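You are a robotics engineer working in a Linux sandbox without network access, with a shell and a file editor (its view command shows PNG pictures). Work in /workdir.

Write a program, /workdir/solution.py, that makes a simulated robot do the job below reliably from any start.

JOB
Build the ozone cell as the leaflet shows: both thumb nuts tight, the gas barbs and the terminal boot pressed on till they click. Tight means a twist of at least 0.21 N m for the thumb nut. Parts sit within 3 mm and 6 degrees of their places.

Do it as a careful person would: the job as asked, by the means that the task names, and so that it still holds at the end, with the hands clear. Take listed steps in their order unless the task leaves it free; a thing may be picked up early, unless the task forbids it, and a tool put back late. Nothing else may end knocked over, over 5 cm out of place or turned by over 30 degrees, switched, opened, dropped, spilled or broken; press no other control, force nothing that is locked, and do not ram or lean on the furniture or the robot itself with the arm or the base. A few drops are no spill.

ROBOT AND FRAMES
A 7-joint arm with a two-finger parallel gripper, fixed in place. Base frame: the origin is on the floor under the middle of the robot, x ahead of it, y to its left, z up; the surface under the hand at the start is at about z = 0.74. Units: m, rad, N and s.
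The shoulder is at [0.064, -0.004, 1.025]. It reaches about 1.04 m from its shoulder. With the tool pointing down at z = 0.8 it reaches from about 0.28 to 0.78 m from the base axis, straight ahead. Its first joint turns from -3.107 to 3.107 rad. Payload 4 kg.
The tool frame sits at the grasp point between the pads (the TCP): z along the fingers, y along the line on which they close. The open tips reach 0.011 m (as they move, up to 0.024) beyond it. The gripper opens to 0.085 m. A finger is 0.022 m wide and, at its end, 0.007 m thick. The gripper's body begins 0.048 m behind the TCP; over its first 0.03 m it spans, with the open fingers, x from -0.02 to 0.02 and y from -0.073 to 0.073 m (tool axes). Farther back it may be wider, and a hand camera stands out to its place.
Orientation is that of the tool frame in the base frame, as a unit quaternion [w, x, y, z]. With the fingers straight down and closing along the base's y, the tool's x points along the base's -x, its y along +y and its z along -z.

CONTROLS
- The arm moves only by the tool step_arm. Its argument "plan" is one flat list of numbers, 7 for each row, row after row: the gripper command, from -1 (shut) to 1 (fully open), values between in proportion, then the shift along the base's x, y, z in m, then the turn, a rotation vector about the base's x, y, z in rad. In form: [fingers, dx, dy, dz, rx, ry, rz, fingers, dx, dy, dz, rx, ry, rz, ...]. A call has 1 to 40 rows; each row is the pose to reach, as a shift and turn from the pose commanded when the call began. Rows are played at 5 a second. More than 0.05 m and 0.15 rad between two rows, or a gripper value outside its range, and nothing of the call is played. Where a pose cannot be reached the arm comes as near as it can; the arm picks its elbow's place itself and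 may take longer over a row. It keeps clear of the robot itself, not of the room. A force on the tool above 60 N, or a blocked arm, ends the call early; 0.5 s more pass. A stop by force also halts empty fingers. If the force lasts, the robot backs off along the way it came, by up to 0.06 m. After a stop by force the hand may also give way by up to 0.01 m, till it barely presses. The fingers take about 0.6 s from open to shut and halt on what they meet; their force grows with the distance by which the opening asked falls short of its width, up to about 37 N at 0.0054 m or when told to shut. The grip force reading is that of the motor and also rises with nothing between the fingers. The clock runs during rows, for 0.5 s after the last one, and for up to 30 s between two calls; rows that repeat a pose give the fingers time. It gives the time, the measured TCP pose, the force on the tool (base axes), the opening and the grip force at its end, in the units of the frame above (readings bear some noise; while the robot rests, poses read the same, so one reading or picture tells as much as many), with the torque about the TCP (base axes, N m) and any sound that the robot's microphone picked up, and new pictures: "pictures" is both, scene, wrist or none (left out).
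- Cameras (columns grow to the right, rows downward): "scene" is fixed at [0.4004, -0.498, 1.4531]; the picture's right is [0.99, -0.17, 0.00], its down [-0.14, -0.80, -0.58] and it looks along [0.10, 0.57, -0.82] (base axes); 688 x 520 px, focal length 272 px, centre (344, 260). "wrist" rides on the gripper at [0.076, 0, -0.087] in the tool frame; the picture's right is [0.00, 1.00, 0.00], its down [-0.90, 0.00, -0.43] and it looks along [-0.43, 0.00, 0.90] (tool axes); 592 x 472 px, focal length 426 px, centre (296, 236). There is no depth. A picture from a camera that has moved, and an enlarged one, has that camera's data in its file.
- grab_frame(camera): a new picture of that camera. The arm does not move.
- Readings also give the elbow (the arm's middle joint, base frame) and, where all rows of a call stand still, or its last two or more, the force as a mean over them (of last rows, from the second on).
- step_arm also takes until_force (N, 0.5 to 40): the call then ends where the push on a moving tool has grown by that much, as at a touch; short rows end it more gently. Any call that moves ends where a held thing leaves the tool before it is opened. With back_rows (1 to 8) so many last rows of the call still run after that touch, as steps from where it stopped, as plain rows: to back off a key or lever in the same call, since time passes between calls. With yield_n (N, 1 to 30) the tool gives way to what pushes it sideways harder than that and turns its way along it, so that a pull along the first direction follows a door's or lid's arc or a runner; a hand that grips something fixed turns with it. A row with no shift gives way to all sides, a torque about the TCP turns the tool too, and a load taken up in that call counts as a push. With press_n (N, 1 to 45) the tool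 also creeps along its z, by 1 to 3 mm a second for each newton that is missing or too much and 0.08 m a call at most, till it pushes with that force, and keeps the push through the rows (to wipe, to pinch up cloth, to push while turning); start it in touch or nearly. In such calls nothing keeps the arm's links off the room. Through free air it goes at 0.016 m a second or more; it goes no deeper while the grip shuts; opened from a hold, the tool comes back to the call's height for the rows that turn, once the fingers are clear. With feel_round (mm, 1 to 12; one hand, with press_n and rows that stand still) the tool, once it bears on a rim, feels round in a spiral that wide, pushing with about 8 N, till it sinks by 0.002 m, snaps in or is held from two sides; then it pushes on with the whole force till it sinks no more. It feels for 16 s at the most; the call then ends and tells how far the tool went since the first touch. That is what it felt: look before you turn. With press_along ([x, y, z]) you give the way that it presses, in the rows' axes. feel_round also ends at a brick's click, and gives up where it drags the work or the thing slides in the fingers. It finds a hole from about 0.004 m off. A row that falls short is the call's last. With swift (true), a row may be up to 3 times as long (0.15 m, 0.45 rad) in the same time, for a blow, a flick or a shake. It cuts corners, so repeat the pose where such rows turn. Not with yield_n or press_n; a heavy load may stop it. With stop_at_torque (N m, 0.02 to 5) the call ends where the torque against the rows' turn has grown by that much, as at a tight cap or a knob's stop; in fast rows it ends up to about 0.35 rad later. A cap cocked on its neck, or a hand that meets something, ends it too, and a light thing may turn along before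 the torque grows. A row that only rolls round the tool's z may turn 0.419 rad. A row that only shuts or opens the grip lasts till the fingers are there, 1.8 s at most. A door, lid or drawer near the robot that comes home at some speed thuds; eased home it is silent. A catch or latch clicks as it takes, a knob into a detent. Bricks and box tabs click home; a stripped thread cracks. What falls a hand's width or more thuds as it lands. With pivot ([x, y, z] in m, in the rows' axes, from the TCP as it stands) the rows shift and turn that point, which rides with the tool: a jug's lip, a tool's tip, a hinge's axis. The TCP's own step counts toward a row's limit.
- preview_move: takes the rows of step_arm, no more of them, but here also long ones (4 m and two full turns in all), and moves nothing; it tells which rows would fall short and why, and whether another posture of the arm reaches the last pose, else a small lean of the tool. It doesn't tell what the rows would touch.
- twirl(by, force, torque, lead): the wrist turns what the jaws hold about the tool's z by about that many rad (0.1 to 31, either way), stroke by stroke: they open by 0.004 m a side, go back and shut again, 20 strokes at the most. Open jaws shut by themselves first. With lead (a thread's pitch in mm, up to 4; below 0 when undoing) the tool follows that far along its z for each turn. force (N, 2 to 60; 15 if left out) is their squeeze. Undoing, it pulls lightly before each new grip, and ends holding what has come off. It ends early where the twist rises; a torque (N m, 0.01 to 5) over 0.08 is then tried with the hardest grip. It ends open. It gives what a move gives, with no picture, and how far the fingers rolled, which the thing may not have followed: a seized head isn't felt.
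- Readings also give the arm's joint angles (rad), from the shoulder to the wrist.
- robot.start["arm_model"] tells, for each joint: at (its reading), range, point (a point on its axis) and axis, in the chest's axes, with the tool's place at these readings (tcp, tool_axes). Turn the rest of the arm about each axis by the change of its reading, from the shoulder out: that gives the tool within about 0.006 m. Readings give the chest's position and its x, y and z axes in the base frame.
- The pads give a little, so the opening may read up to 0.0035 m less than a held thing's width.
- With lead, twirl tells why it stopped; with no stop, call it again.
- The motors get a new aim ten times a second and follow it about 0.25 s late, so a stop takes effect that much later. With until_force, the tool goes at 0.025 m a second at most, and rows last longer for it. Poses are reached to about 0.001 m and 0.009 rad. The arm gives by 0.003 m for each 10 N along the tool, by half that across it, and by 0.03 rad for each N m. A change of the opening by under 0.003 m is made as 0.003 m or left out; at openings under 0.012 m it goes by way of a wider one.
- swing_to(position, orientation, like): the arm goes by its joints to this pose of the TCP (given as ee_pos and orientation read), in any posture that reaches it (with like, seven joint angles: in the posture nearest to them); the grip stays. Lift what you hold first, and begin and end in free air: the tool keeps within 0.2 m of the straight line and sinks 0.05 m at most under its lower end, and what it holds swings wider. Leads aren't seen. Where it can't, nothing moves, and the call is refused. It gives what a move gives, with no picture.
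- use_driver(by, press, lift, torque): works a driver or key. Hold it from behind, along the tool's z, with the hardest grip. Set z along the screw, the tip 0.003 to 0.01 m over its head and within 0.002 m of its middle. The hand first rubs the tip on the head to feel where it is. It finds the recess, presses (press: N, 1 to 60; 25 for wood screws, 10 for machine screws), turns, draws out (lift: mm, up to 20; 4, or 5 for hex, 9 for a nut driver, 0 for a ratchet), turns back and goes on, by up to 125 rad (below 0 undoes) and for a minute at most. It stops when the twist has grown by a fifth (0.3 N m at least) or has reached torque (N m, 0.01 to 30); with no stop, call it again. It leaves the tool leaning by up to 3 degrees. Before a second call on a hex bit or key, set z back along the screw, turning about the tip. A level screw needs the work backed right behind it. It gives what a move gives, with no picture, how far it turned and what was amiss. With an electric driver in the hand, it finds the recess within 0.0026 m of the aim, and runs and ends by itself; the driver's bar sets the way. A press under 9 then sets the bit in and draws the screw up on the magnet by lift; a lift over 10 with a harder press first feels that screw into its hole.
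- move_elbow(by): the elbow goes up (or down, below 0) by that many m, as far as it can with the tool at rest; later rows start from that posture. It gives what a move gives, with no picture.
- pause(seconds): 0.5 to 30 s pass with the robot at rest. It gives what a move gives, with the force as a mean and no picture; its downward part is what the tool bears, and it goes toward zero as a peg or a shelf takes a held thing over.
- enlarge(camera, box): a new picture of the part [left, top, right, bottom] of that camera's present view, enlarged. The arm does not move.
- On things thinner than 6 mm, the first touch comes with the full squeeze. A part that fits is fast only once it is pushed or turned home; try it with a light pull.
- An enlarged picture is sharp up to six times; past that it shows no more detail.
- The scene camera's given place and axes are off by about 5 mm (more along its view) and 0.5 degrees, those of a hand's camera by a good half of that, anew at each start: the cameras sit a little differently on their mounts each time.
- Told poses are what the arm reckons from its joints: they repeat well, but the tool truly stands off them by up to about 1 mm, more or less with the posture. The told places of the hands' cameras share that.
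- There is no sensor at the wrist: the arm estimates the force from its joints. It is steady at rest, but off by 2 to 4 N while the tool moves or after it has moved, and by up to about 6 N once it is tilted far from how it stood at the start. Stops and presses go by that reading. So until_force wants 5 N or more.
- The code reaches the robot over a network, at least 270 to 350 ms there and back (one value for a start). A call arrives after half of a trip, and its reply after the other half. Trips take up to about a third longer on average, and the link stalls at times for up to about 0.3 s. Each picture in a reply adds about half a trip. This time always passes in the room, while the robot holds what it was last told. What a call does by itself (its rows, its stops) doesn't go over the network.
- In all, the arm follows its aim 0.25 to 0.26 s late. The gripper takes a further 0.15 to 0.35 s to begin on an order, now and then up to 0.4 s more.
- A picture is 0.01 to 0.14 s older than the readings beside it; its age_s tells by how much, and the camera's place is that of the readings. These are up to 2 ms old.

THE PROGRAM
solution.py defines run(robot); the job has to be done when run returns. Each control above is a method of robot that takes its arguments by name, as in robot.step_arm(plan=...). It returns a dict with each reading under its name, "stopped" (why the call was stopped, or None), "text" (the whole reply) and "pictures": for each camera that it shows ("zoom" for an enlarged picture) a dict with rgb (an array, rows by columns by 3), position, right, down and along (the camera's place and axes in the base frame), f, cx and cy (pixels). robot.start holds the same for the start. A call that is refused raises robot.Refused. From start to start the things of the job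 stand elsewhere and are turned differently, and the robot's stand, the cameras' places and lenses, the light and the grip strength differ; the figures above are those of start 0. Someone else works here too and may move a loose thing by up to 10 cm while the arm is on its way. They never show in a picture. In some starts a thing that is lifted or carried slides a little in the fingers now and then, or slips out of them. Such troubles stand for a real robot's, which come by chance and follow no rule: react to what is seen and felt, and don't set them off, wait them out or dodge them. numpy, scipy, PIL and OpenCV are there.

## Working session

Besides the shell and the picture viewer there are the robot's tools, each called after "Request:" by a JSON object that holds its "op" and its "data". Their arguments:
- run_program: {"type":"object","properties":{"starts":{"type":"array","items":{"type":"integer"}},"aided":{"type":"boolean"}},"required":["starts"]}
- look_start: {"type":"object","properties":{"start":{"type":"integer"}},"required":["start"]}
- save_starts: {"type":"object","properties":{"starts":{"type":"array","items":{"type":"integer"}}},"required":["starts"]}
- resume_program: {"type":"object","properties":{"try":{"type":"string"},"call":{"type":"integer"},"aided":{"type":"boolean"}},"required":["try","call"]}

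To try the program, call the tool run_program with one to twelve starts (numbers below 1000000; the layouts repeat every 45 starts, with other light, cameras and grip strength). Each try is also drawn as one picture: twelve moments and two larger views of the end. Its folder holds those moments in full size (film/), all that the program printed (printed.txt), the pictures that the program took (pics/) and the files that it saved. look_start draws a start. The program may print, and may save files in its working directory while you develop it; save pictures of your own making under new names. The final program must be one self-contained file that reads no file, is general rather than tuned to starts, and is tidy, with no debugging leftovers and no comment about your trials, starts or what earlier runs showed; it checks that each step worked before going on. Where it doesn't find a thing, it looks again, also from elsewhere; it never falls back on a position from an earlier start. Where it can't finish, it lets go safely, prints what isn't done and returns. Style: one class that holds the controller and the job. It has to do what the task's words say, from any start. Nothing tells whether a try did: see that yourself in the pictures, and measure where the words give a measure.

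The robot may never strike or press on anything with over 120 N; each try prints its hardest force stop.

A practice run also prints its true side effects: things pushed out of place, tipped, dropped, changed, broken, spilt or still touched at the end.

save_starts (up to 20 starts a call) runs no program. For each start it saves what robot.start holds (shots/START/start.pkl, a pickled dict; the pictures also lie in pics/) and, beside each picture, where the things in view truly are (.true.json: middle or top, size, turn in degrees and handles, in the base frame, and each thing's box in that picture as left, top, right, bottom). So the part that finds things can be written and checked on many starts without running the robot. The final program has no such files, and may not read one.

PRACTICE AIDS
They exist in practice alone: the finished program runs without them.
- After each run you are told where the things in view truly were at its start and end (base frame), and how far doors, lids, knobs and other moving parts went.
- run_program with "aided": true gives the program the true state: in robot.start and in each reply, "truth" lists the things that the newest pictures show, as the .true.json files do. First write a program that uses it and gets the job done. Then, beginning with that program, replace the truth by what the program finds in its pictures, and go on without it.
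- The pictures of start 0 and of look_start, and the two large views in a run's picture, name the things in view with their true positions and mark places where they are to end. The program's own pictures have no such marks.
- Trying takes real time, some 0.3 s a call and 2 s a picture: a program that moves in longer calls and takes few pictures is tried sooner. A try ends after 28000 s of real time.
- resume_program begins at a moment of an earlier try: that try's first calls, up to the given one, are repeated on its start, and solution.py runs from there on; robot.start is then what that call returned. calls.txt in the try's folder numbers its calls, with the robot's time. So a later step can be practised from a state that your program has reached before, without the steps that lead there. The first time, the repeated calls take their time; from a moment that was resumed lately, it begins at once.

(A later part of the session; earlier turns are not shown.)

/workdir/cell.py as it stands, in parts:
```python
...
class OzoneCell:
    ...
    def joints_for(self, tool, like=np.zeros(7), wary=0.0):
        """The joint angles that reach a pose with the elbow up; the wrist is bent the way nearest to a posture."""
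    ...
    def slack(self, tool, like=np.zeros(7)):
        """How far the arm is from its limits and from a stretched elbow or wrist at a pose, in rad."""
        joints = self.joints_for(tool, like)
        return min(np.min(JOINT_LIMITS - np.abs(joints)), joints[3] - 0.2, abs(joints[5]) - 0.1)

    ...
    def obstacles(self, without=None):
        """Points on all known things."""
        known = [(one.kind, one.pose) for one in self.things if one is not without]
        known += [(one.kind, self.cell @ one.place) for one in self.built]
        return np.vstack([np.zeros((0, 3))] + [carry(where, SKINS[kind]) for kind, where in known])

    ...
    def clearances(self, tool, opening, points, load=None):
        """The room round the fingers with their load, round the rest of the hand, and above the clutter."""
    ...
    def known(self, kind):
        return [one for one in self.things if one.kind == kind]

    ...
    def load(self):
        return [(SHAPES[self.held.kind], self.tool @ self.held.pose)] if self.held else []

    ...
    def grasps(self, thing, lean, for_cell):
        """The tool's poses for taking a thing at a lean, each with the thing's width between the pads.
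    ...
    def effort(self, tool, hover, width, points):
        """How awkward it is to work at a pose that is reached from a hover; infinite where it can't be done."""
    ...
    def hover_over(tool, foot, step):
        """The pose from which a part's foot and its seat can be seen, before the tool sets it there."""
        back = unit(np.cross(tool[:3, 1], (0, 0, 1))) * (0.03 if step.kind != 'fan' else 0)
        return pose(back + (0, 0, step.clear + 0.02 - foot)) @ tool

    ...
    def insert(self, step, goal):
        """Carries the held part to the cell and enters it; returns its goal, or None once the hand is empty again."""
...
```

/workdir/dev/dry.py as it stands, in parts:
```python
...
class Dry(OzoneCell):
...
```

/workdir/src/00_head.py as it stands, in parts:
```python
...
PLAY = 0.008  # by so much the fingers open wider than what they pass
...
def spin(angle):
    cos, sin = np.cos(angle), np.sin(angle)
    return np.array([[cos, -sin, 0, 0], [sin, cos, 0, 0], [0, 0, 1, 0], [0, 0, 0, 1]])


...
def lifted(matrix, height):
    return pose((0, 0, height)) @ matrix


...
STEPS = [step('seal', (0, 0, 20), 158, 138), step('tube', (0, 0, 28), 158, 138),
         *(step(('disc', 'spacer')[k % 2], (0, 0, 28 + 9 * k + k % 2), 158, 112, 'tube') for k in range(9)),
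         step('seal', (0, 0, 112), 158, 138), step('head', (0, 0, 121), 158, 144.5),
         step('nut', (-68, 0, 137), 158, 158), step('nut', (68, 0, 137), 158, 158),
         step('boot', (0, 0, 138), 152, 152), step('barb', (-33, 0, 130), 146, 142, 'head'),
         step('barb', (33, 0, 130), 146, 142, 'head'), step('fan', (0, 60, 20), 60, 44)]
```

```bash
cd /workdir && export OMP_NUM_THREADS=1 && python3 - <<'E'
import sys; sys.path.insert(0,'/workdir/dev')
from dry import *
L=pickle.load(open('dev/layouts.pkl','rb'))
c=Dry(L[12]); print([(t.kind,(t.stand[:2,3]*1000).round()) for t in c.things])
for s in STEPS[:15]: c.built.append(SimpleNamespace(kind=s.kind,place=s.place,meant=s.place))
c.things=[t for t in c.things if t.kind in('boot','barb','fan','block')]
st=STEPS[15]; t=c.known('boot')[0]; pts=c.obstacles(t)
for lean in (0,-.17,-.35,-.52):
    tool,w=next(c.grasps(t,lean,True)); held=np.linalg.inv(tool)@t.pose; print('lean',lean,'pick',c.effort(tool,lifted(tool,.1),w,pts))
    for turn in np.linspace(0,2*np.pi,24,endpoint=False):
        goal=c.cell@st.place@spin(turn); T=goal@np.linalg.inv(held); h=c.hover_over(T,goal[2,3],st)
        cl=np.min([c.clearances(lifted(T,z),w+PLAY,pts) for z in np.arange(0,h[2,3]-T[2,3],.025)],0)
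        if c.slack(h)>-0.1: print('  heading',np.degrees(np.arctan2(T[0,1],-T[1,1])).round(),cl*1000,round(c.slack(T,c.joints_for(h)),2),round(c.slack(h),2),c.joints_for(h))
E
```

```text
[('disc', array([590., 422.])), ('disc', array([473., 429.])), ('disc', array([450., 521.])), ('disc', array([573., 311.])), ('block', array([ 639., -220.])), ('barb', array([590., -98.])), ('fan', array([ 618., -374.])), ('boot', array([ 731., -264.])), ('nut', array([ 391., -253.])), ('seal', array([433., 236.])), ('disc', array([403., 327.])), ('head', array([ 487., -205.])), ('spacer', array([392.,  85.])), ('spacer', array([628., -78.])), ('spacer', array([463., 123.])), ('seal', array([672., 233.])), ('tube', array([475.,  57.])), ('spacer', array([703., 102.])), ('nut', array([430., -68.])), ('barb', array([496., -78.]))]
lean 0 pick inf
  heading 90.0 [  4.  -15.5  20. ] 0.24 0.19 [-0.49  1.18  0.    1.33  1.98 -1.85 -0.57]
  heading 105.0 [ -3.  -15.5  20. ] 0.04 -0.03 [-0.41  1.32  0.    0.93  2.03 -2.07 -0.77]
  heading -90.0 [  4.  -15.5  20. ] -0.02 -0.1 [ 0.71  1.37  0.    0.81 -2.03 -2.14  0.83]
  heading -75.0 [ -3.  -15.5  20. ] 0.19 0.14 [ 0.8   1.22  0.    1.23 -2.   -1.9   0.62]
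  heading -60.0 [ -9.65 -10.18  20.  ] 0.36 0.32 [ 0.87  1.11  0.    1.59 -1.89 -1.72  0.42]
  heading -45.0 [-9.34 -1.5  20.  ] 0.46 0.44 [ 0.92  1.04  0.    1.91 -1.7  -1.6   0.18]
  heading -30.0 [ 0.31  1.24 20.  ] 0.37 0.32 [ 0.92  1.03  0.    2.21 -1.44 -1.59 -0.1 ]
  heading -15.0 [ 3. 20. 20.] 0.14 0.05 [ 0.82  1.11  0.    2.48 -1.12 -1.78 -0.4 ]
  heading 30.0 [ 0.31  1.24 20.  ] 0.09 -0.01 [-0.44  1.15  0.    2.54  1.03 -1.87  0.46]
  heading 45.0 [-9.82 -1.5  20.  ] 0.31 0.25 [-0.58  1.04  0.    2.28  1.37 -1.61  0.18]
  heading 60.0 [ -9.78 -10.18  20.  ] 0.47 0.46 [-0.6   1.03  0.    1.99  1.64 -1.58 -0.12]
  heading 75.0 [ -3.  -15.5  20. ] 0.4 0.36 [-0.56  1.09  0.    1.67  1.85 -1.68 -0.37]
lean -0.17 pick inf
  heading 90.0 [ 3.08 -5.73 20.  ] 0.37 0.3 [-0.49  1.07  0.    1.36  2.06 -1.74 -0.62]
  heading 105.0 [-2.97 -3.31 20.  ] 0.14 0.06 [-0.41  1.22  0.    0.97  2.14 -1.98 -0.77]
  heading -90.0 [ 2.83 -5.57 20.  ] 0.08 -0.01 [ 0.71  1.27  0.    0.86 -2.14 -2.05  0.81]
  heading -75.0 [-2.96 -3.44 20.  ] 0.31 0.24 [ 0.79  1.11  0.    1.27 -2.08 -1.8   0.66]
  heading -60.0 [-4.12 -2.79 20.  ] 0.5 0.45 [ 0.86  0.99  0.    1.62 -1.95 -1.59  0.5 ]
  heading -45.0 [-5.23  4.24 20.  ] 0.59 0.58 [ 0.91  0.9   0.    1.95 -1.74 -1.45  0.29]
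  heading -30.0 [ 0.31 12.06 20.  ] 0.32 0.28 [ 0.91  0.86  0.    2.25 -1.44 -1.4   0.03]
  heading -15.0 [10.72 20.   20.  ] 0.08 0.0 [ 0.81  0.9   0.    2.53 -1.05 -1.54 -0.25]
  heading 30.0 [ 0.31 12.06 20.  ] 0.03 -0.06 [-0.43  0.92  0.    2.59  0.93 -1.62  0.3 ]
  heading 45.0 [-5.21  4.21 20.  ] 0.25 0.21 [-0.57  0.86  0.    2.32  1.35 -1.41  0.04]
  heading 60.0 [-4.12 -2.8  20.  ] 0.52 0.51 [-0.59  0.88  0.    2.02  1.67 -1.42 -0.23]
  heading 75.0 [-2.97 -3.31 20.  ] 0.54 0.49 [-0.55  0.96  0.    1.71  1.91 -1.55 -0.45]
lean -0.35 pick inf
  heading 90.0 [ 8.74  3.3  20.  ] 0.49 0.41 [-0.47  0.96  0.    1.39  2.14 -1.63 -0.68]
  heading 105.0 [ 4.08  3.38 20.  ] 0.26 0.17 [-0.39  1.11  0.    1.03 -0.9   1.87  2.36]
  heading -90.0 [ 8.8  3.3 20. ] 0.2 0.1 [ 0.69  1.15  0.    0.92  0.89  1.94 -2.34]
  heading -75.0 [ 4.08  3.38 20.  ] 0.44 0.36 [ 0.77  1.    0.    1.31 -2.17 -1.68  0.71]
  heading -60.0 [ 1.35  8.19 20.  ] 0.64 0.57 [ 0.84  0.87  0.    1.64 -2.03 -1.47  0.6 ]
  heading -45.0 [ 0.32 11.87 20.  ] 0.57 0.57 [ 0.88  0.76  0.    1.96 -1.8  -1.29  0.44]
  heading -30.0 [ 0.92 20.   20.  ] 0.3 0.28 [ 0.87  0.69  0.    2.25 -1.47 -1.19  0.22]
  heading -15.0 [10.72 20.   20.  ] 0.07 0.02 [ 0.76  0.66  0.    2.51 -1.01 -1.24 -0.03]
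  heading 30.0 [ 0.71 20.   20.  ] 0.02 -0.04 [-0.38  0.67  0.    2.57  0.88 -1.28  0.08]
  heading 45.0 [ 0.24 11.85 20.  ] 0.24 0.21 [-0.53  0.67  0.    2.32  1.37 -1.19 -0.15]
  heading 60.0 [ 1.35  8.1  20.  ] 0.5 0.5 [-0.56  0.74  0.    2.03  1.73 -1.26 -0.39]
  heading 75.0 [ 4.08  3.38 20.  ] 0.68 0.62 [-0.53  0.84  0.    1.72  1.98 -1.42 -0.56]
lean -0.52 pick inf
  heading 90.0 [10.77 14.92 20.  ] 0.61 0.52 [-0.43  0.86  0.    1.42  2.23 -1.52 -0.76]
  heading 105.0 [10.6  14.93 20.  ] 0.38 0.28 [-0.36  1.01  0.    1.08 -0.8   1.76  2.34]
  heading 120.0 [ 9.12 16.63 20.  ] 0.13 -0.01 [-0.28  1.19  0.    0.67 -0.75  2.05  2.29]
  heading -105.0 [10.6  14.93 20.  ] 0.06 -0.09 [ 0.58  1.24  0.    0.54  0.75  2.13 -2.27]
  heading -90.0 [10.77 14.92 20.  ] 0.32 0.21 [ 0.67  1.05  0.    0.99  0.78  1.83 -2.33]
  heading -75.0 [10.6  14.93 20.  ] 0.55 0.46 [ 0.74  0.9   0.    1.34  0.88  1.58 -2.37]
  heading -60.0 [ 9.12 16.63 20.  ] 0.76 0.69 [ 0.8   0.76  0.    1.65 -2.11 -1.35  0.71]
  heading -45.0 [ 4.8 20.  20. ] 0.57 0.59 [ 0.83  0.65  0.    1.94 -1.89 -1.16  0.61]
  heading -30.0 [ 6.47 20.   20.  ] 0.33 0.32 [ 0.8   0.55  0.    2.21 -1.56 -1.    0.44]
  heading -15.0 [10.72 20.   20.  ] 0.12 0.08 [ 0.69  0.47  0.    2.45 -1.07 -0.93  0.23]
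  heading -0.0 [10.6 20.  20. ] -0.02 -0.08 [ 0.41  0.44  0.    2.61 -0.44 -0.97  0.05]
  heading 30.0 [ 6.53 20.   20.  ] 0.08 0.03 [-0.31  0.46  0.    2.5   0.93 -0.93 -0.17]
  heading 45.0 [ 4.8 20.  20. ] 0.27 0.25 [-0.46  0.52  0.    2.28  1.45 -0.97 -0.39]
  heading 60.0 [ 9.12 16.63 20.  ] 0.51 0.52 [-0.5   0.62  0.    2.01  1.82 -1.11 -0.57]
  heading 75.0 [10.6  14.93 20.  ] 0.77 0.74 [-0.48  0.73  0.    1.73  2.07 -1.3  -0.69]
```

```bash
cd /workdir && ls -la . src dev && wc -l src/*.py && cat build.sh
```

```text
.:
total 196
drwxr-xr-x  9 agent agent  4096 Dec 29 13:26 .
drwxr-xr-x 22 root  root   4096 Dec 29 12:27 ..
drwxr-xr-x  2 agent agent  4096 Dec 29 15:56 __pycache__
-rwxr-xr-x  1 agent agent   155 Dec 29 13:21 build.sh
-rw-r--r--  1 agent agent 74147 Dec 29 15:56 cell.py
drwxr-xr-x  2 agent agent  4096 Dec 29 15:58 dev
drwxr-xr-x  2 agent agent  4096 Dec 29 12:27 pics
drwxr-xr-x 35 agent agent  4096 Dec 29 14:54 runs
drwxr-xr-x 22 agent agent  4096 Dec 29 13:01 shots
-rw-r--r--  1 agent agent 74147 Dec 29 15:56 solution.py
drwxr-xr-x  2 agent agent  4096 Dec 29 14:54 src
drwxr-xr-x  3 agent agent  4096 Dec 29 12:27 start0

dev:
total 704
drwxr-xr-x 2 agent agent   4096 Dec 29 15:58 .
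drwxr-xr-x 9 agent agent   4096 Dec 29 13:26 ..
-rw-r--r-- 1 agent agent   2202 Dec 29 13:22 dims.py
-rw-r--r-- 1 agent agent   4161 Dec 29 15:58 dry.py
-rw-r--r-- 1 agent agent   5622 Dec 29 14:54 h0.py
-rw-r--r-- 1 agent agent 624506 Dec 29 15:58 layouts.pkl
-rw-r--r-- 1 agent agent   2054 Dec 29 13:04 lib0.py
-rw-r--r-- 1 agent agent   3538 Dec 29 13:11 lib1.py
-rw-r--r-- 1 agent agent    841 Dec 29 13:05 mont.py
-rw-r--r-- 1 agent agent   3030 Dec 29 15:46 off.py
-rw-r--r-- 1 agent agent   2082 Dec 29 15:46 refine.py
-rw-r--r-- 1 agent agent    784 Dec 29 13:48 see.py
-rw-r--r-- 1 agent agent   1656 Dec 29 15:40 sum.py
-rw-r--r-- 1 agent agent     64 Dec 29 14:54 t1.py
-rw-r--r-- 1 agent agent    388 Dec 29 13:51 t2.py
-rw-r--r-- 1 agent agent    518 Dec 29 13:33 t_blk.py
-rw-r--r-- 1 agent agent    691 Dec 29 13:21 t_cal.py
-rw-r--r-- 1 agent agent    842 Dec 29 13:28 t_col.py
-rw-r--r-- 1 agent agent   1738 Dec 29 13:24 t_det.py
-rw-r--r-- 1 agent agent    762 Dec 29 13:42 t_prof.py
-rw-r--r-- 1 agent agent    681 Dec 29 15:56 t_scan.py
-rw-r--r-- 1 agent agent   1236 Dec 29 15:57 t_sur.py

src:
total 100
drwxr-xr-x 2 agent agent  4096 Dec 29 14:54 .
drwxr-xr-x 9 agent agent  4096 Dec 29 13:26 ..
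-rw-r--r-- 1 agent agent 11634 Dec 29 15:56 00_head.py
-rw-r--r-- 1 agent agent  1037 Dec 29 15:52 10_init.py
-rw-r--r-- 1 agent agent  2563 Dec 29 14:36 20_camera.py
-rw-r--r-- 1 agent agent 10181 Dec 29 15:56 30_edges.py
-rw-r--r-- 1 agent agent  9841 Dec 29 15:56 40_find.py
-rw-r--r-- 1 agent agent  9688 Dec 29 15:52 50_arm.py
-rw-r--r-- 1 agent agent  7179 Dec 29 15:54 60_world.py
-rw-r--r-- 1 agent agent  7063 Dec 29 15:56 70_plan.py
-rw-r--r-- 1 agent agent  4154 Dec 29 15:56 80_job.py
-rw-r--r-- 1 agent agent 10807 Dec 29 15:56 85_set.py
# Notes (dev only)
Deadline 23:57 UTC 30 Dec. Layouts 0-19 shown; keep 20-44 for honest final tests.
  244 src/00_head.py
   20 src/10_init.py
   48 src/20_camera.py
  153 src/30_edges.py
  148 src/40_find.py
  158 src/50_arm.py
  129 src/60_world.py
  112 src/70_plan.py
   88 src/80_job.py
  212 src/85_set.py
 1312 total
#!/bin/bash
cd /workdir; cat src/*.py > cell.py; cp cell.py solution.py
if [ -n "$1" ]; then cat "$@" >> solution.py; fi
python3 -m py_compile solution.py
```

```bash
cd /workdir && cat src/00_head.py src/10_init.py src/20_camera.py
```

```text
"""Builds the ozone cell of the leaflet: stack, head, thumb nuts, boot, barbs and fan.

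Every part has a simple solid model. Parts are found by colour and outline in the hand camera's
pictures, and located by fitting the model's edges. The same models keep the hand clear of things.
Poses are 4 x 4 matrices in the base frame; model sizes are in mm, everything else is in m and rad.
"""
from functools import lru_cache
from operator import itemgetter
from types import SimpleNamespace

import cv2
import numpy as np
from scipy.spatial.transform import Rotation

MM = 0.001
TABLE = 0.74
SHOULDER = np.array([0.06, 0.0, 1.025])
UPPER_ARM, FOREARM, HAND = 0.4208, 0.3143, 0.3096
JOINT_LIMITS = np.array([3.05, 2.2, 3.05, 2.53, 3.05, 2.04, 3.05])
JOINT_STRIDES = np.array([0.05, 0.05, 1, 0.07, 0.1, 0.1, 0.15])
OPEN = 0.085
PLAY = 0.008  # by so much the fingers open wider than what they pass
HOVER = 0.1
LEANS = (0, 0.17, -0.17, 0.35, -0.35, 0.52, 0.7, 0.85, 1.0)
NUDGES = [(0, 0)] + [(r * np.cos(2.4 * k), r * np.sin(2.4 * k)) for k, r in enumerate(np.linspace(0.5, 1.3, 7) * MM)]
RADII, BEARINGS = np.arange(0.3, 1.1, 0.01), np.arange(-1.3, 1.3, 0.015)
FINGERS_DOWN = np.diag([1.0, -1.0, -1.0, 1.0])
first, second = itemgetter(0), itemgetter(1)


def pose(shift=(0, 0, 0), turn=(0, 0, 0)):
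    matrix = np.eye(4)
    matrix[:3, :3] = Rotation.from_rotvec(np.array(turn, float)).as_matrix()
    matrix[:3, 3] = shift
    return matrix


def spin(angle):
    cos, sin = np.cos(angle), np.sin(angle)
    return np.array([[cos, -sin, 0, 0], [sin, cos, 0, 0], [0, 0, 1, 0], [0, 0, 0, 1]])


def pitch(angle):
    cos, sin = np.cos(angle), np.sin(angle)
    return np.array([[cos, 0, sin, 0], [0, 1, 0, 0], [-sin, 0, cos, 0], [0, 0, 0, 1]])


def lifted(matrix, height):
    return pose((0, 0, height)) @ matrix


def carry(matrix, points):
    return np.asarray(points, float) @ matrix[:3, :3].T + matrix[:3, 3]


def turn_between(start, end):
    return Rotation.from_matrix(end[:3, :3] @ start[:3, :3].T).as_rotvec()


def hand_pose(at, heading, lean, roll=0.0):
    """The tool pointing down, its camera toward the heading; a lean swings the fingers that way."""
    return pose(at, (0, 0, heading)) @ pose(turn=(roll, 0, 0)) @ pitch(-lean) @ FINGERS_DOWN


def wrapped(angle):
    return (angle + np.pi) % (2 * np.pi) - np.pi


def polar(point):
    """How far from the shoulder's axis a point lies, and in which direction."""
    x, y = point[0] - SHOULDER[0], point[1] - SHOULDER[1]
    return np.hypot(x, y), np.arctan2(y, x)


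def around(radius, bearing, height):
    x, y = SHOULDER[0] + radius * np.cos(bearing), SHOULDER[1] + radius * np.sin(bearing)
    return np.array([x, y, height + 0 * x])


def gap(one, other):
    """The distance between two poses, seen from above."""
    return float(np.linalg.norm(one[:2, 3] - other[:2, 3]))


def cells(points):
    """The indices of points in the maps of the table, which are laid out by radius and bearing."""
    return tuple(np.searchsorted(grid, values).clip(0, len(grid) - 1)
                 for grid, values in zip((RADII, BEARINGS), polar(np.transpose(points))))


def unit(vectors):
    return vectors / (np.linalg.norm(vectors, axis=-1, keepdims=True) + 1e-12)


def lathe(profile, x=0, y=0):
    """The cones (x, y, z0, z1, r0, r1) of a turned profile of (radius, height) corners."""
    return [(x, y, z0, z1, r0, r1) for (r0, z0), (r1, z1) in zip(profile, profile[1:]) if z1 > z0]


def skin(model, pitch):
    """Points all over a model's surface."""
    def steps(low, high):
        return np.linspace(low, high, 2 + int(abs(high - low) / pitch))

    points = []
    for x, y, z0, z1, r0, r1 in model.cones:
        rims = [(np.interp(z, (z0, z1), (r0, r1)), z) for z in steps(z0, z1)] + [(r, z1) for r in steps(0, r1)[:-1]]
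        points += [(x + r * np.cos(a), y + r * np.sin(a), z) for r, z in rims
                   for a in np.linspace(0, 2 * np.pi, 4 + int(8 * r / pitch), endpoint=False)]
    for box in model.boxes:
        grid = np.stack(np.meshgrid(*(steps(*side) for side in box)), axis=-1).reshape(-1, 3)
        points += list(grid[(grid[..., None] == box).any((1, 2))])
    return np.array(points)


def shape(cones=(), boxes=(), rims=(), bore=()):
    """A model of cones, boxes (x0, x1, y0, y1, z0, z1), rims of holes (x, y, z, radius) and a bore's profile."""
    rims = np.reshape([*rims, *((0, 0, z, r) for r, z in bore)], (-1, 4)) * MM
    cones, bore = np.reshape(cones, (-1, 6)) * MM, np.reshape(bore, (-1, 2)) * MM
    boxes = np.sort(np.reshape(boxes, (-1, 3, 2)), axis=2) * MM
    angles = np.linspace(0, 2 * np.pi, 20, endpoint=False)
    hulls = [np.array([(x + r * np.cos(a), y + r * np.sin(a), z) for z, r in ((z0, r0), (z1, r1)) for a in angles])
             for x, y, z0, z1, r0, r1 in cones]
    hulls += [np.array([(x, y, z) for x in box[0] for y in box[1] for z in box[2]]) for box in boxes]
    corners = np.vstack(hulls)
    middle = (corners.min(0) + corners.max(0)) / 2
    return SimpleNamespace(cones=cones, boxes=boxes, rims=rims, bore=bore, hulls=hulls, corners=corners,
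                           middle=middle, radius=np.linalg.norm(corners - middle, axis=1).max())


def ring(outer, inner, height, chamfer):
    return shape(lathe([(outer, 0), (outer, height)]),
                 bore=[(inner + chamfer, 0), (inner, chamfer), (inner, height - chamfer), (inner + chamfer, height)])


def tip_reach(width):
    """How far the fingertips stand beyond the tool's frame at an opening."""
    return float(np.interp(width, (0.015, 0.038, 0.056, 0.07, 0.085), (0.024, 0.0226, 0.02, 0.0162, 0.011)))


def fingertip(tool, width):
    """The two ends of the fingertips' edge at an opening, the lower one first, and where the tips bear on a level."""
    ends = carry(tool, [(side * 0.011, 0, tip_reach(width)) for side in (1, -1)])
    low, high = sorted(ends, key=lambda end: end[2])
    bearing = low + (high - low) * min(0.5, 0.0016 / (high[2] - low[2] + 1e-9))
    return low, high, np.array([*bearing[:2], low[2]])


@lru_cache(maxsize=64)
def fingers(width):
    """The model of the fingers and their links at an opening."""
    jaw, tip = width / 2 / MM, tip_reach(width) / MM
    return shape(boxes=[box for s in (-1, 1) for box in (
        (-11, 11, s * jaw, s * (jaw + 7.3), tip - 38, tip), (-11, 11, s * jaw, s * (jaw + 12), tip - 38, tip - 14),
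        (-17, 17, s * jaw, s * (jaw + 30), tip - 62, tip - 36))])


# The hand's body with the wrist, and its camera, in the tool's frame.
BODY = shape(lathe([(47, -360), (47, -150), (40, -150), (40, -80)]),
             [(-20, 20, -66, 66, -100, -48), (-54, -30, -20, 20, -140, -85), (35, 80, -10, 10, -135, -105),
              (40, 90, -48, 48, -182, -140)])
CAMERA = shape(boxes=[(66, 108, -22, 22, -125, -82)])
BODY_SKIN = np.vstack([skin(BODY, 0.025), skin(CAMERA, 0.025)])

# The cell's frame lies on the table under the electrode: x along the posts, y toward the fan.
POST = [(6.95, 20), (6.95, 121), (3.85, 121), (3.85, 156.3), (3, 157.4)]
ELECTRODE = [(8, 20), (8, 136), (6.5, 138), (3.4, 138), (3.4, 149.7), (2.4, 152)]
COLLAR = [(10, 16), (10, 20.5)]
SHAPES = {
    'base': shape(lathe(POST, -68) + lathe(POST, 68) + lathe(ELECTRODE),
                  [(-89.5, 89.5, -49.5, 79.5, 0, 20)] + [box for s in (-1, 1) for box in (
                      (31 * s, 36 * s, 48, 72, 20, 44), (22 * s, 31 * s, 48, 51.7, 20, 44),
                      (22 * s, 31 * s, 68.3, 72, 20, 44))]),
    'seal': shape(lathe([(16.9, 0), (16.9, 8)]), rims=[(0, 0, 8, 8.45)]),
    'tube': ring(12, 8.5, 84, 0),
    'disc': ring(27.9, 12.6, 10, 1.2),
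    'spacer': ring(18.9, 12.6, 8, 1.2),
    'nut': shape(lathe([(8, 0), (8, 5), (14.6, 5), (14.6, 14)]), rims=[(0, 0, 14, 4.2)]),
    'head': shape(lathe(COLLAR, -33) + lathe(COLLAR, 33), [(-86, 86, -22, 22, 0, 16)],
                  [(0, 0, 16, 8.5), (-68, 0, 16, 4.5), (68, 0, 16, 4.5), (-33, 0, 20.5, 5.4), (33, 0, 20.5, 5.4)]),
    'barb': shape(lathe([(3.1, 0), (4, 1.5), (4, 12), (7.9, 12), (7.9, 21), (3.5, 21), (3.5, 25), (4.5, 25), (3.5, 30),
                         (4.5, 30), (3.5, 35), (4.5, 35), (3.5, 40)]), rims=[(0, 0, 40, 2.2)]),
    'boot': shape(lathe([(9.7, 0), (10.1, 21), (5.8, 28)]), rims=[(0, 0, 0, 5)]),
    'fan': shape(boxes=[(-7.5, 7.5, -30, 30, 0, 60)]),
    'block': shape(boxes=[(-85, 85, -25, 25, 0, 24)]),
}
SKINS = {kind: skin(model, 0.004) for kind, model in SHAPES.items()}

# How each thing may rest on the table, and how many turns about the vertical then look the same.
# A thing that lies on its side points its lower end along x.
ON_SIDE = (0, -np.pi / 2, 0)
ROUND = 24
RESTS = {(kind, 'upright'): (np.eye(4), ROUND) for kind in ('seal', 'tube', 'disc', 'spacer', 'nut', 'boot')}
RESTS.update({(kind, 'upright'): (np.eye(4), 2) for kind in ('head', 'fan', 'block')})
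RESTS.update({('base', 'upright'): (np.eye(4), 1),
              ('barb', 'lying'): (pose((0.020, 0, 0.008), ON_SIDE), 1),
              ('boot', 'lying'): (pose((0.014, 0, 0.010), ON_SIDE), 1),
              ('tube', 'lying'): (pose((0.042, 0, 0.012), ON_SIDE), 2),
              ('fan', 'lying'): (pose((0.030, 0, 0.0075), ON_SIDE), 4)})

# The least and most redness, blueness and brightness of each thing: logarithms, relative to the mat.
COLOURS = {
    'seal': ((0.5, -0.05, -1.8), (2.5, 0.5, 0.4)),
    'boot': ((0.28, -1.8, -1.0), (1.6, -0.03, 0.6)),
    'nut': ((0.1, -1.4, -1.0), (0.62, 0.16, 1.2)),
    'block': ((0.2, -0.7, -0.6), (0.7, 0.05, 0.8)),
    'disc': ((0.08, 0.02, -2.5), (0.34, 0.34, -0.25)),
    'fan': ((0.05, 0.0, -2.5), (0.34, 0.32, -0.08)),
    'spacer': ((0.08, -0.02, -0.2), (0.32, 0.28, 1.2)),
    'tube': ((0.08, -0.12, -0.6), (0.34, 0.2, 1.0)),
    'barb': ((0.06, -0.05, -0.8), (0.34, 0.28, 1.0)),
    'head': ((0.08, 0.1, -0.8), (0.3, 0.38, 0.5)),
    'base': ((0.1, 0.04, -0.7), (0.32, 0.28, 0.8)),
}


def part(width, cover, push, tamp, leeway):
    """How a part is handled.

    width: between the pads; cover: the height above its foot down to which the fingers reach; push: the hardest
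    push on it, in N; tamp: the opening at which the fingertips bear on its top; leeway: how high it may seem to sit."""
    return SimpleNamespace(width=width * MM, cover=cover * MM, push=push, tamp=tamp * MM, leeway=leeway * MM)


PARTS = {'seal': part(34, 1.8, 42, 20, 2), 'tube': part(24, 62, 30, 19, 5), 'disc': part(56, 2, 12, 30, 3),
         'spacer': part(38, 1.8, 12, 29, 4.5), 'head': part(44, 3, 25, 22, 2), 'nut': part(29, 7, 5, 0, 2.5),
         'boot': part(20, 6.5, 48, 0, 2), 'barb': part(9, 24, 50, 0, 2), 'fan': part(60, 42, 15, 0, 2.5)}
RINGS = ('disc', 'spacer')
CLICKING = ('boot', 'barb')
THREAD_PITCH, NUT_TORQUE, NUT_GRIP_HEIGHT = 1.25, 0.3, TABLE + 0.1465


def step(kind, foot, clear, bite, guide='base'):
    """A part's place in the cell, the heights at which its foot clears its seat and enters it, and what guides it."""
    place = pose(np.array(foot) * MM, (0, 0, np.pi / 2 if kind == 'fan' else 0))
    return SimpleNamespace(kind=kind, place=place, clear=TABLE + clear * MM, bite=TABLE + bite * MM, guide=guide)


STEPS = [step('seal', (0, 0, 20), 158, 138), step('tube', (0, 0, 28), 158, 138),
         *(step(('disc', 'spacer')[k % 2], (0, 0, 28 + 9 * k + k % 2), 158, 112, 'tube') for k in range(9)),
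         step('seal', (0, 0, 112), 158, 138), step('head', (0, 0, 121), 158, 144.5),
         step('nut', (-68, 0, 137), 158, 158), step('nut', (68, 0, 137), 158, 158),
         step('boot', (0, 0, 138), 152, 152), step('barb', (-33, 0, 130), 146, 142, 'head'),
         step('barb', (33, 0, 130), 146, 142, 'head'), step('fan', (0, 60, 20), 60, 44)]


class OzoneCell:
    """The controller and the job."""

    def __init__(self, robot):
        self.robot = robot
        self.drift = np.eye(4)  # from the arm's readings to the frame of the hand camera's told places
        self.clicks = 0
        self.note(robot.start)
        self.on_hand = np.linalg.inv(self.tool) @ self.told_pose(robot.start['pictures']['wrist'])
        self.mount = np.eye(4)  # how the hand camera truly sits, relative to its told place
        self.aim = self.tool  # the pose last commanded
        self.grip = OPEN  # the opening last commanded
        self.things = []  # what lies about on the mat
        self.built = []  # the base and the parts on it, with their places in the cell's frame
        self.cell = None
        self.held = None  # the part in the hand, with its pose in the tool's frame
        self.clutter = np.zeros((len(RADII), len(BEARINGS)))  # heights of the things that have no model
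        self.bare = np.zeros(self.clutter.shape, bool)  # where there is mat to put a thing on

    # ------------------------------------------------------------------ the hand camera

    def look(self):
        """A new picture of the hand camera. Once calibrated, the arm's readings are brought in line with its place."""
        picture = self.robot.grab_frame(camera='wrist')['pictures']['wrist']
        if self.built:
            shift = pose(picture['position'] - carry(self.tool, self.on_hand[:3, 3]))
            self.drift, self.aim, self.tool = shift @ self.drift, shift @ self.aim, shift @ self.tool
        return self.prepare(picture, self.tool, self.width)

    @staticmethod
    def told_pose(picture):
        told = pose(picture['position'])
        told[:3, :3] = Rotation.from_matrix(np.c_[picture['right'], picture['down'], picture['along']]).as_matrix()
        return told

    def prepare(self, picture, tool, width):
        rgb = np.asarray(picture['rgb'])
        smooth = cv2.GaussianBlur(rgb.astype(np.float32), (0, 0), 0.7)
        smooth -= 0.5 * smooth.mean(2, keepdims=True)
        grain = np.median(np.linalg.norm(smooth[:, 2:] - smooth[:, :-2], axis=2))
        return SimpleNamespace(rgb=rgb, smooth=smooth, grain=max(1.2, 1.2 * grain), maps=None, f=picture['f'],
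                               centre=np.array([picture['cx'], picture['cy']]) - 0.5, told=self.told_pose(picture),
                               tool=tool, screens=[(fingers(width), tool), (BODY, tool)])

    def camera(self, view):
        return view.told @ self.mount

    def project(self, view, points):
        camera = self.camera(view)
        local = (np.asarray(points) - camera[:3, 3]) @ camera[:3, :3]
        return view.centre + view.f * local[..., :2] / np.maximum(local[..., 2:], 0.005)

    def on_level(self, view, pixels, height):
        """Where the rays through pixels meet a level plane."""
        camera = self.camera(view)
        flat = (np.asarray(pixels, float) - view.centre) / view.f
        rays = flat @ camera[:3, :2].T + camera[:3, 2]
        return camera[:3, 3] + rays * (height - camera[2, 3]) / np.minimum(rays[..., 2:], -0.01)

    def silhouette(self, view, model, where, corner=(0, 0), size=None):
        """The pixels that a model covers, in the whole picture or in a window of it."""
        mask = np.zeros(view.rgb.shape[:2] if size is None else size, np.uint8)
        for hull in model.hulls:
            pixels = (self.project(view, carry(where, hull)) - corner).clip(-2e4, 2e4)
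            cv2.fillConvexPoly(mask, cv2.convexHull(np.round(pixels * 8).astype(np.int32)), 1, shift=3)
        return mask
```

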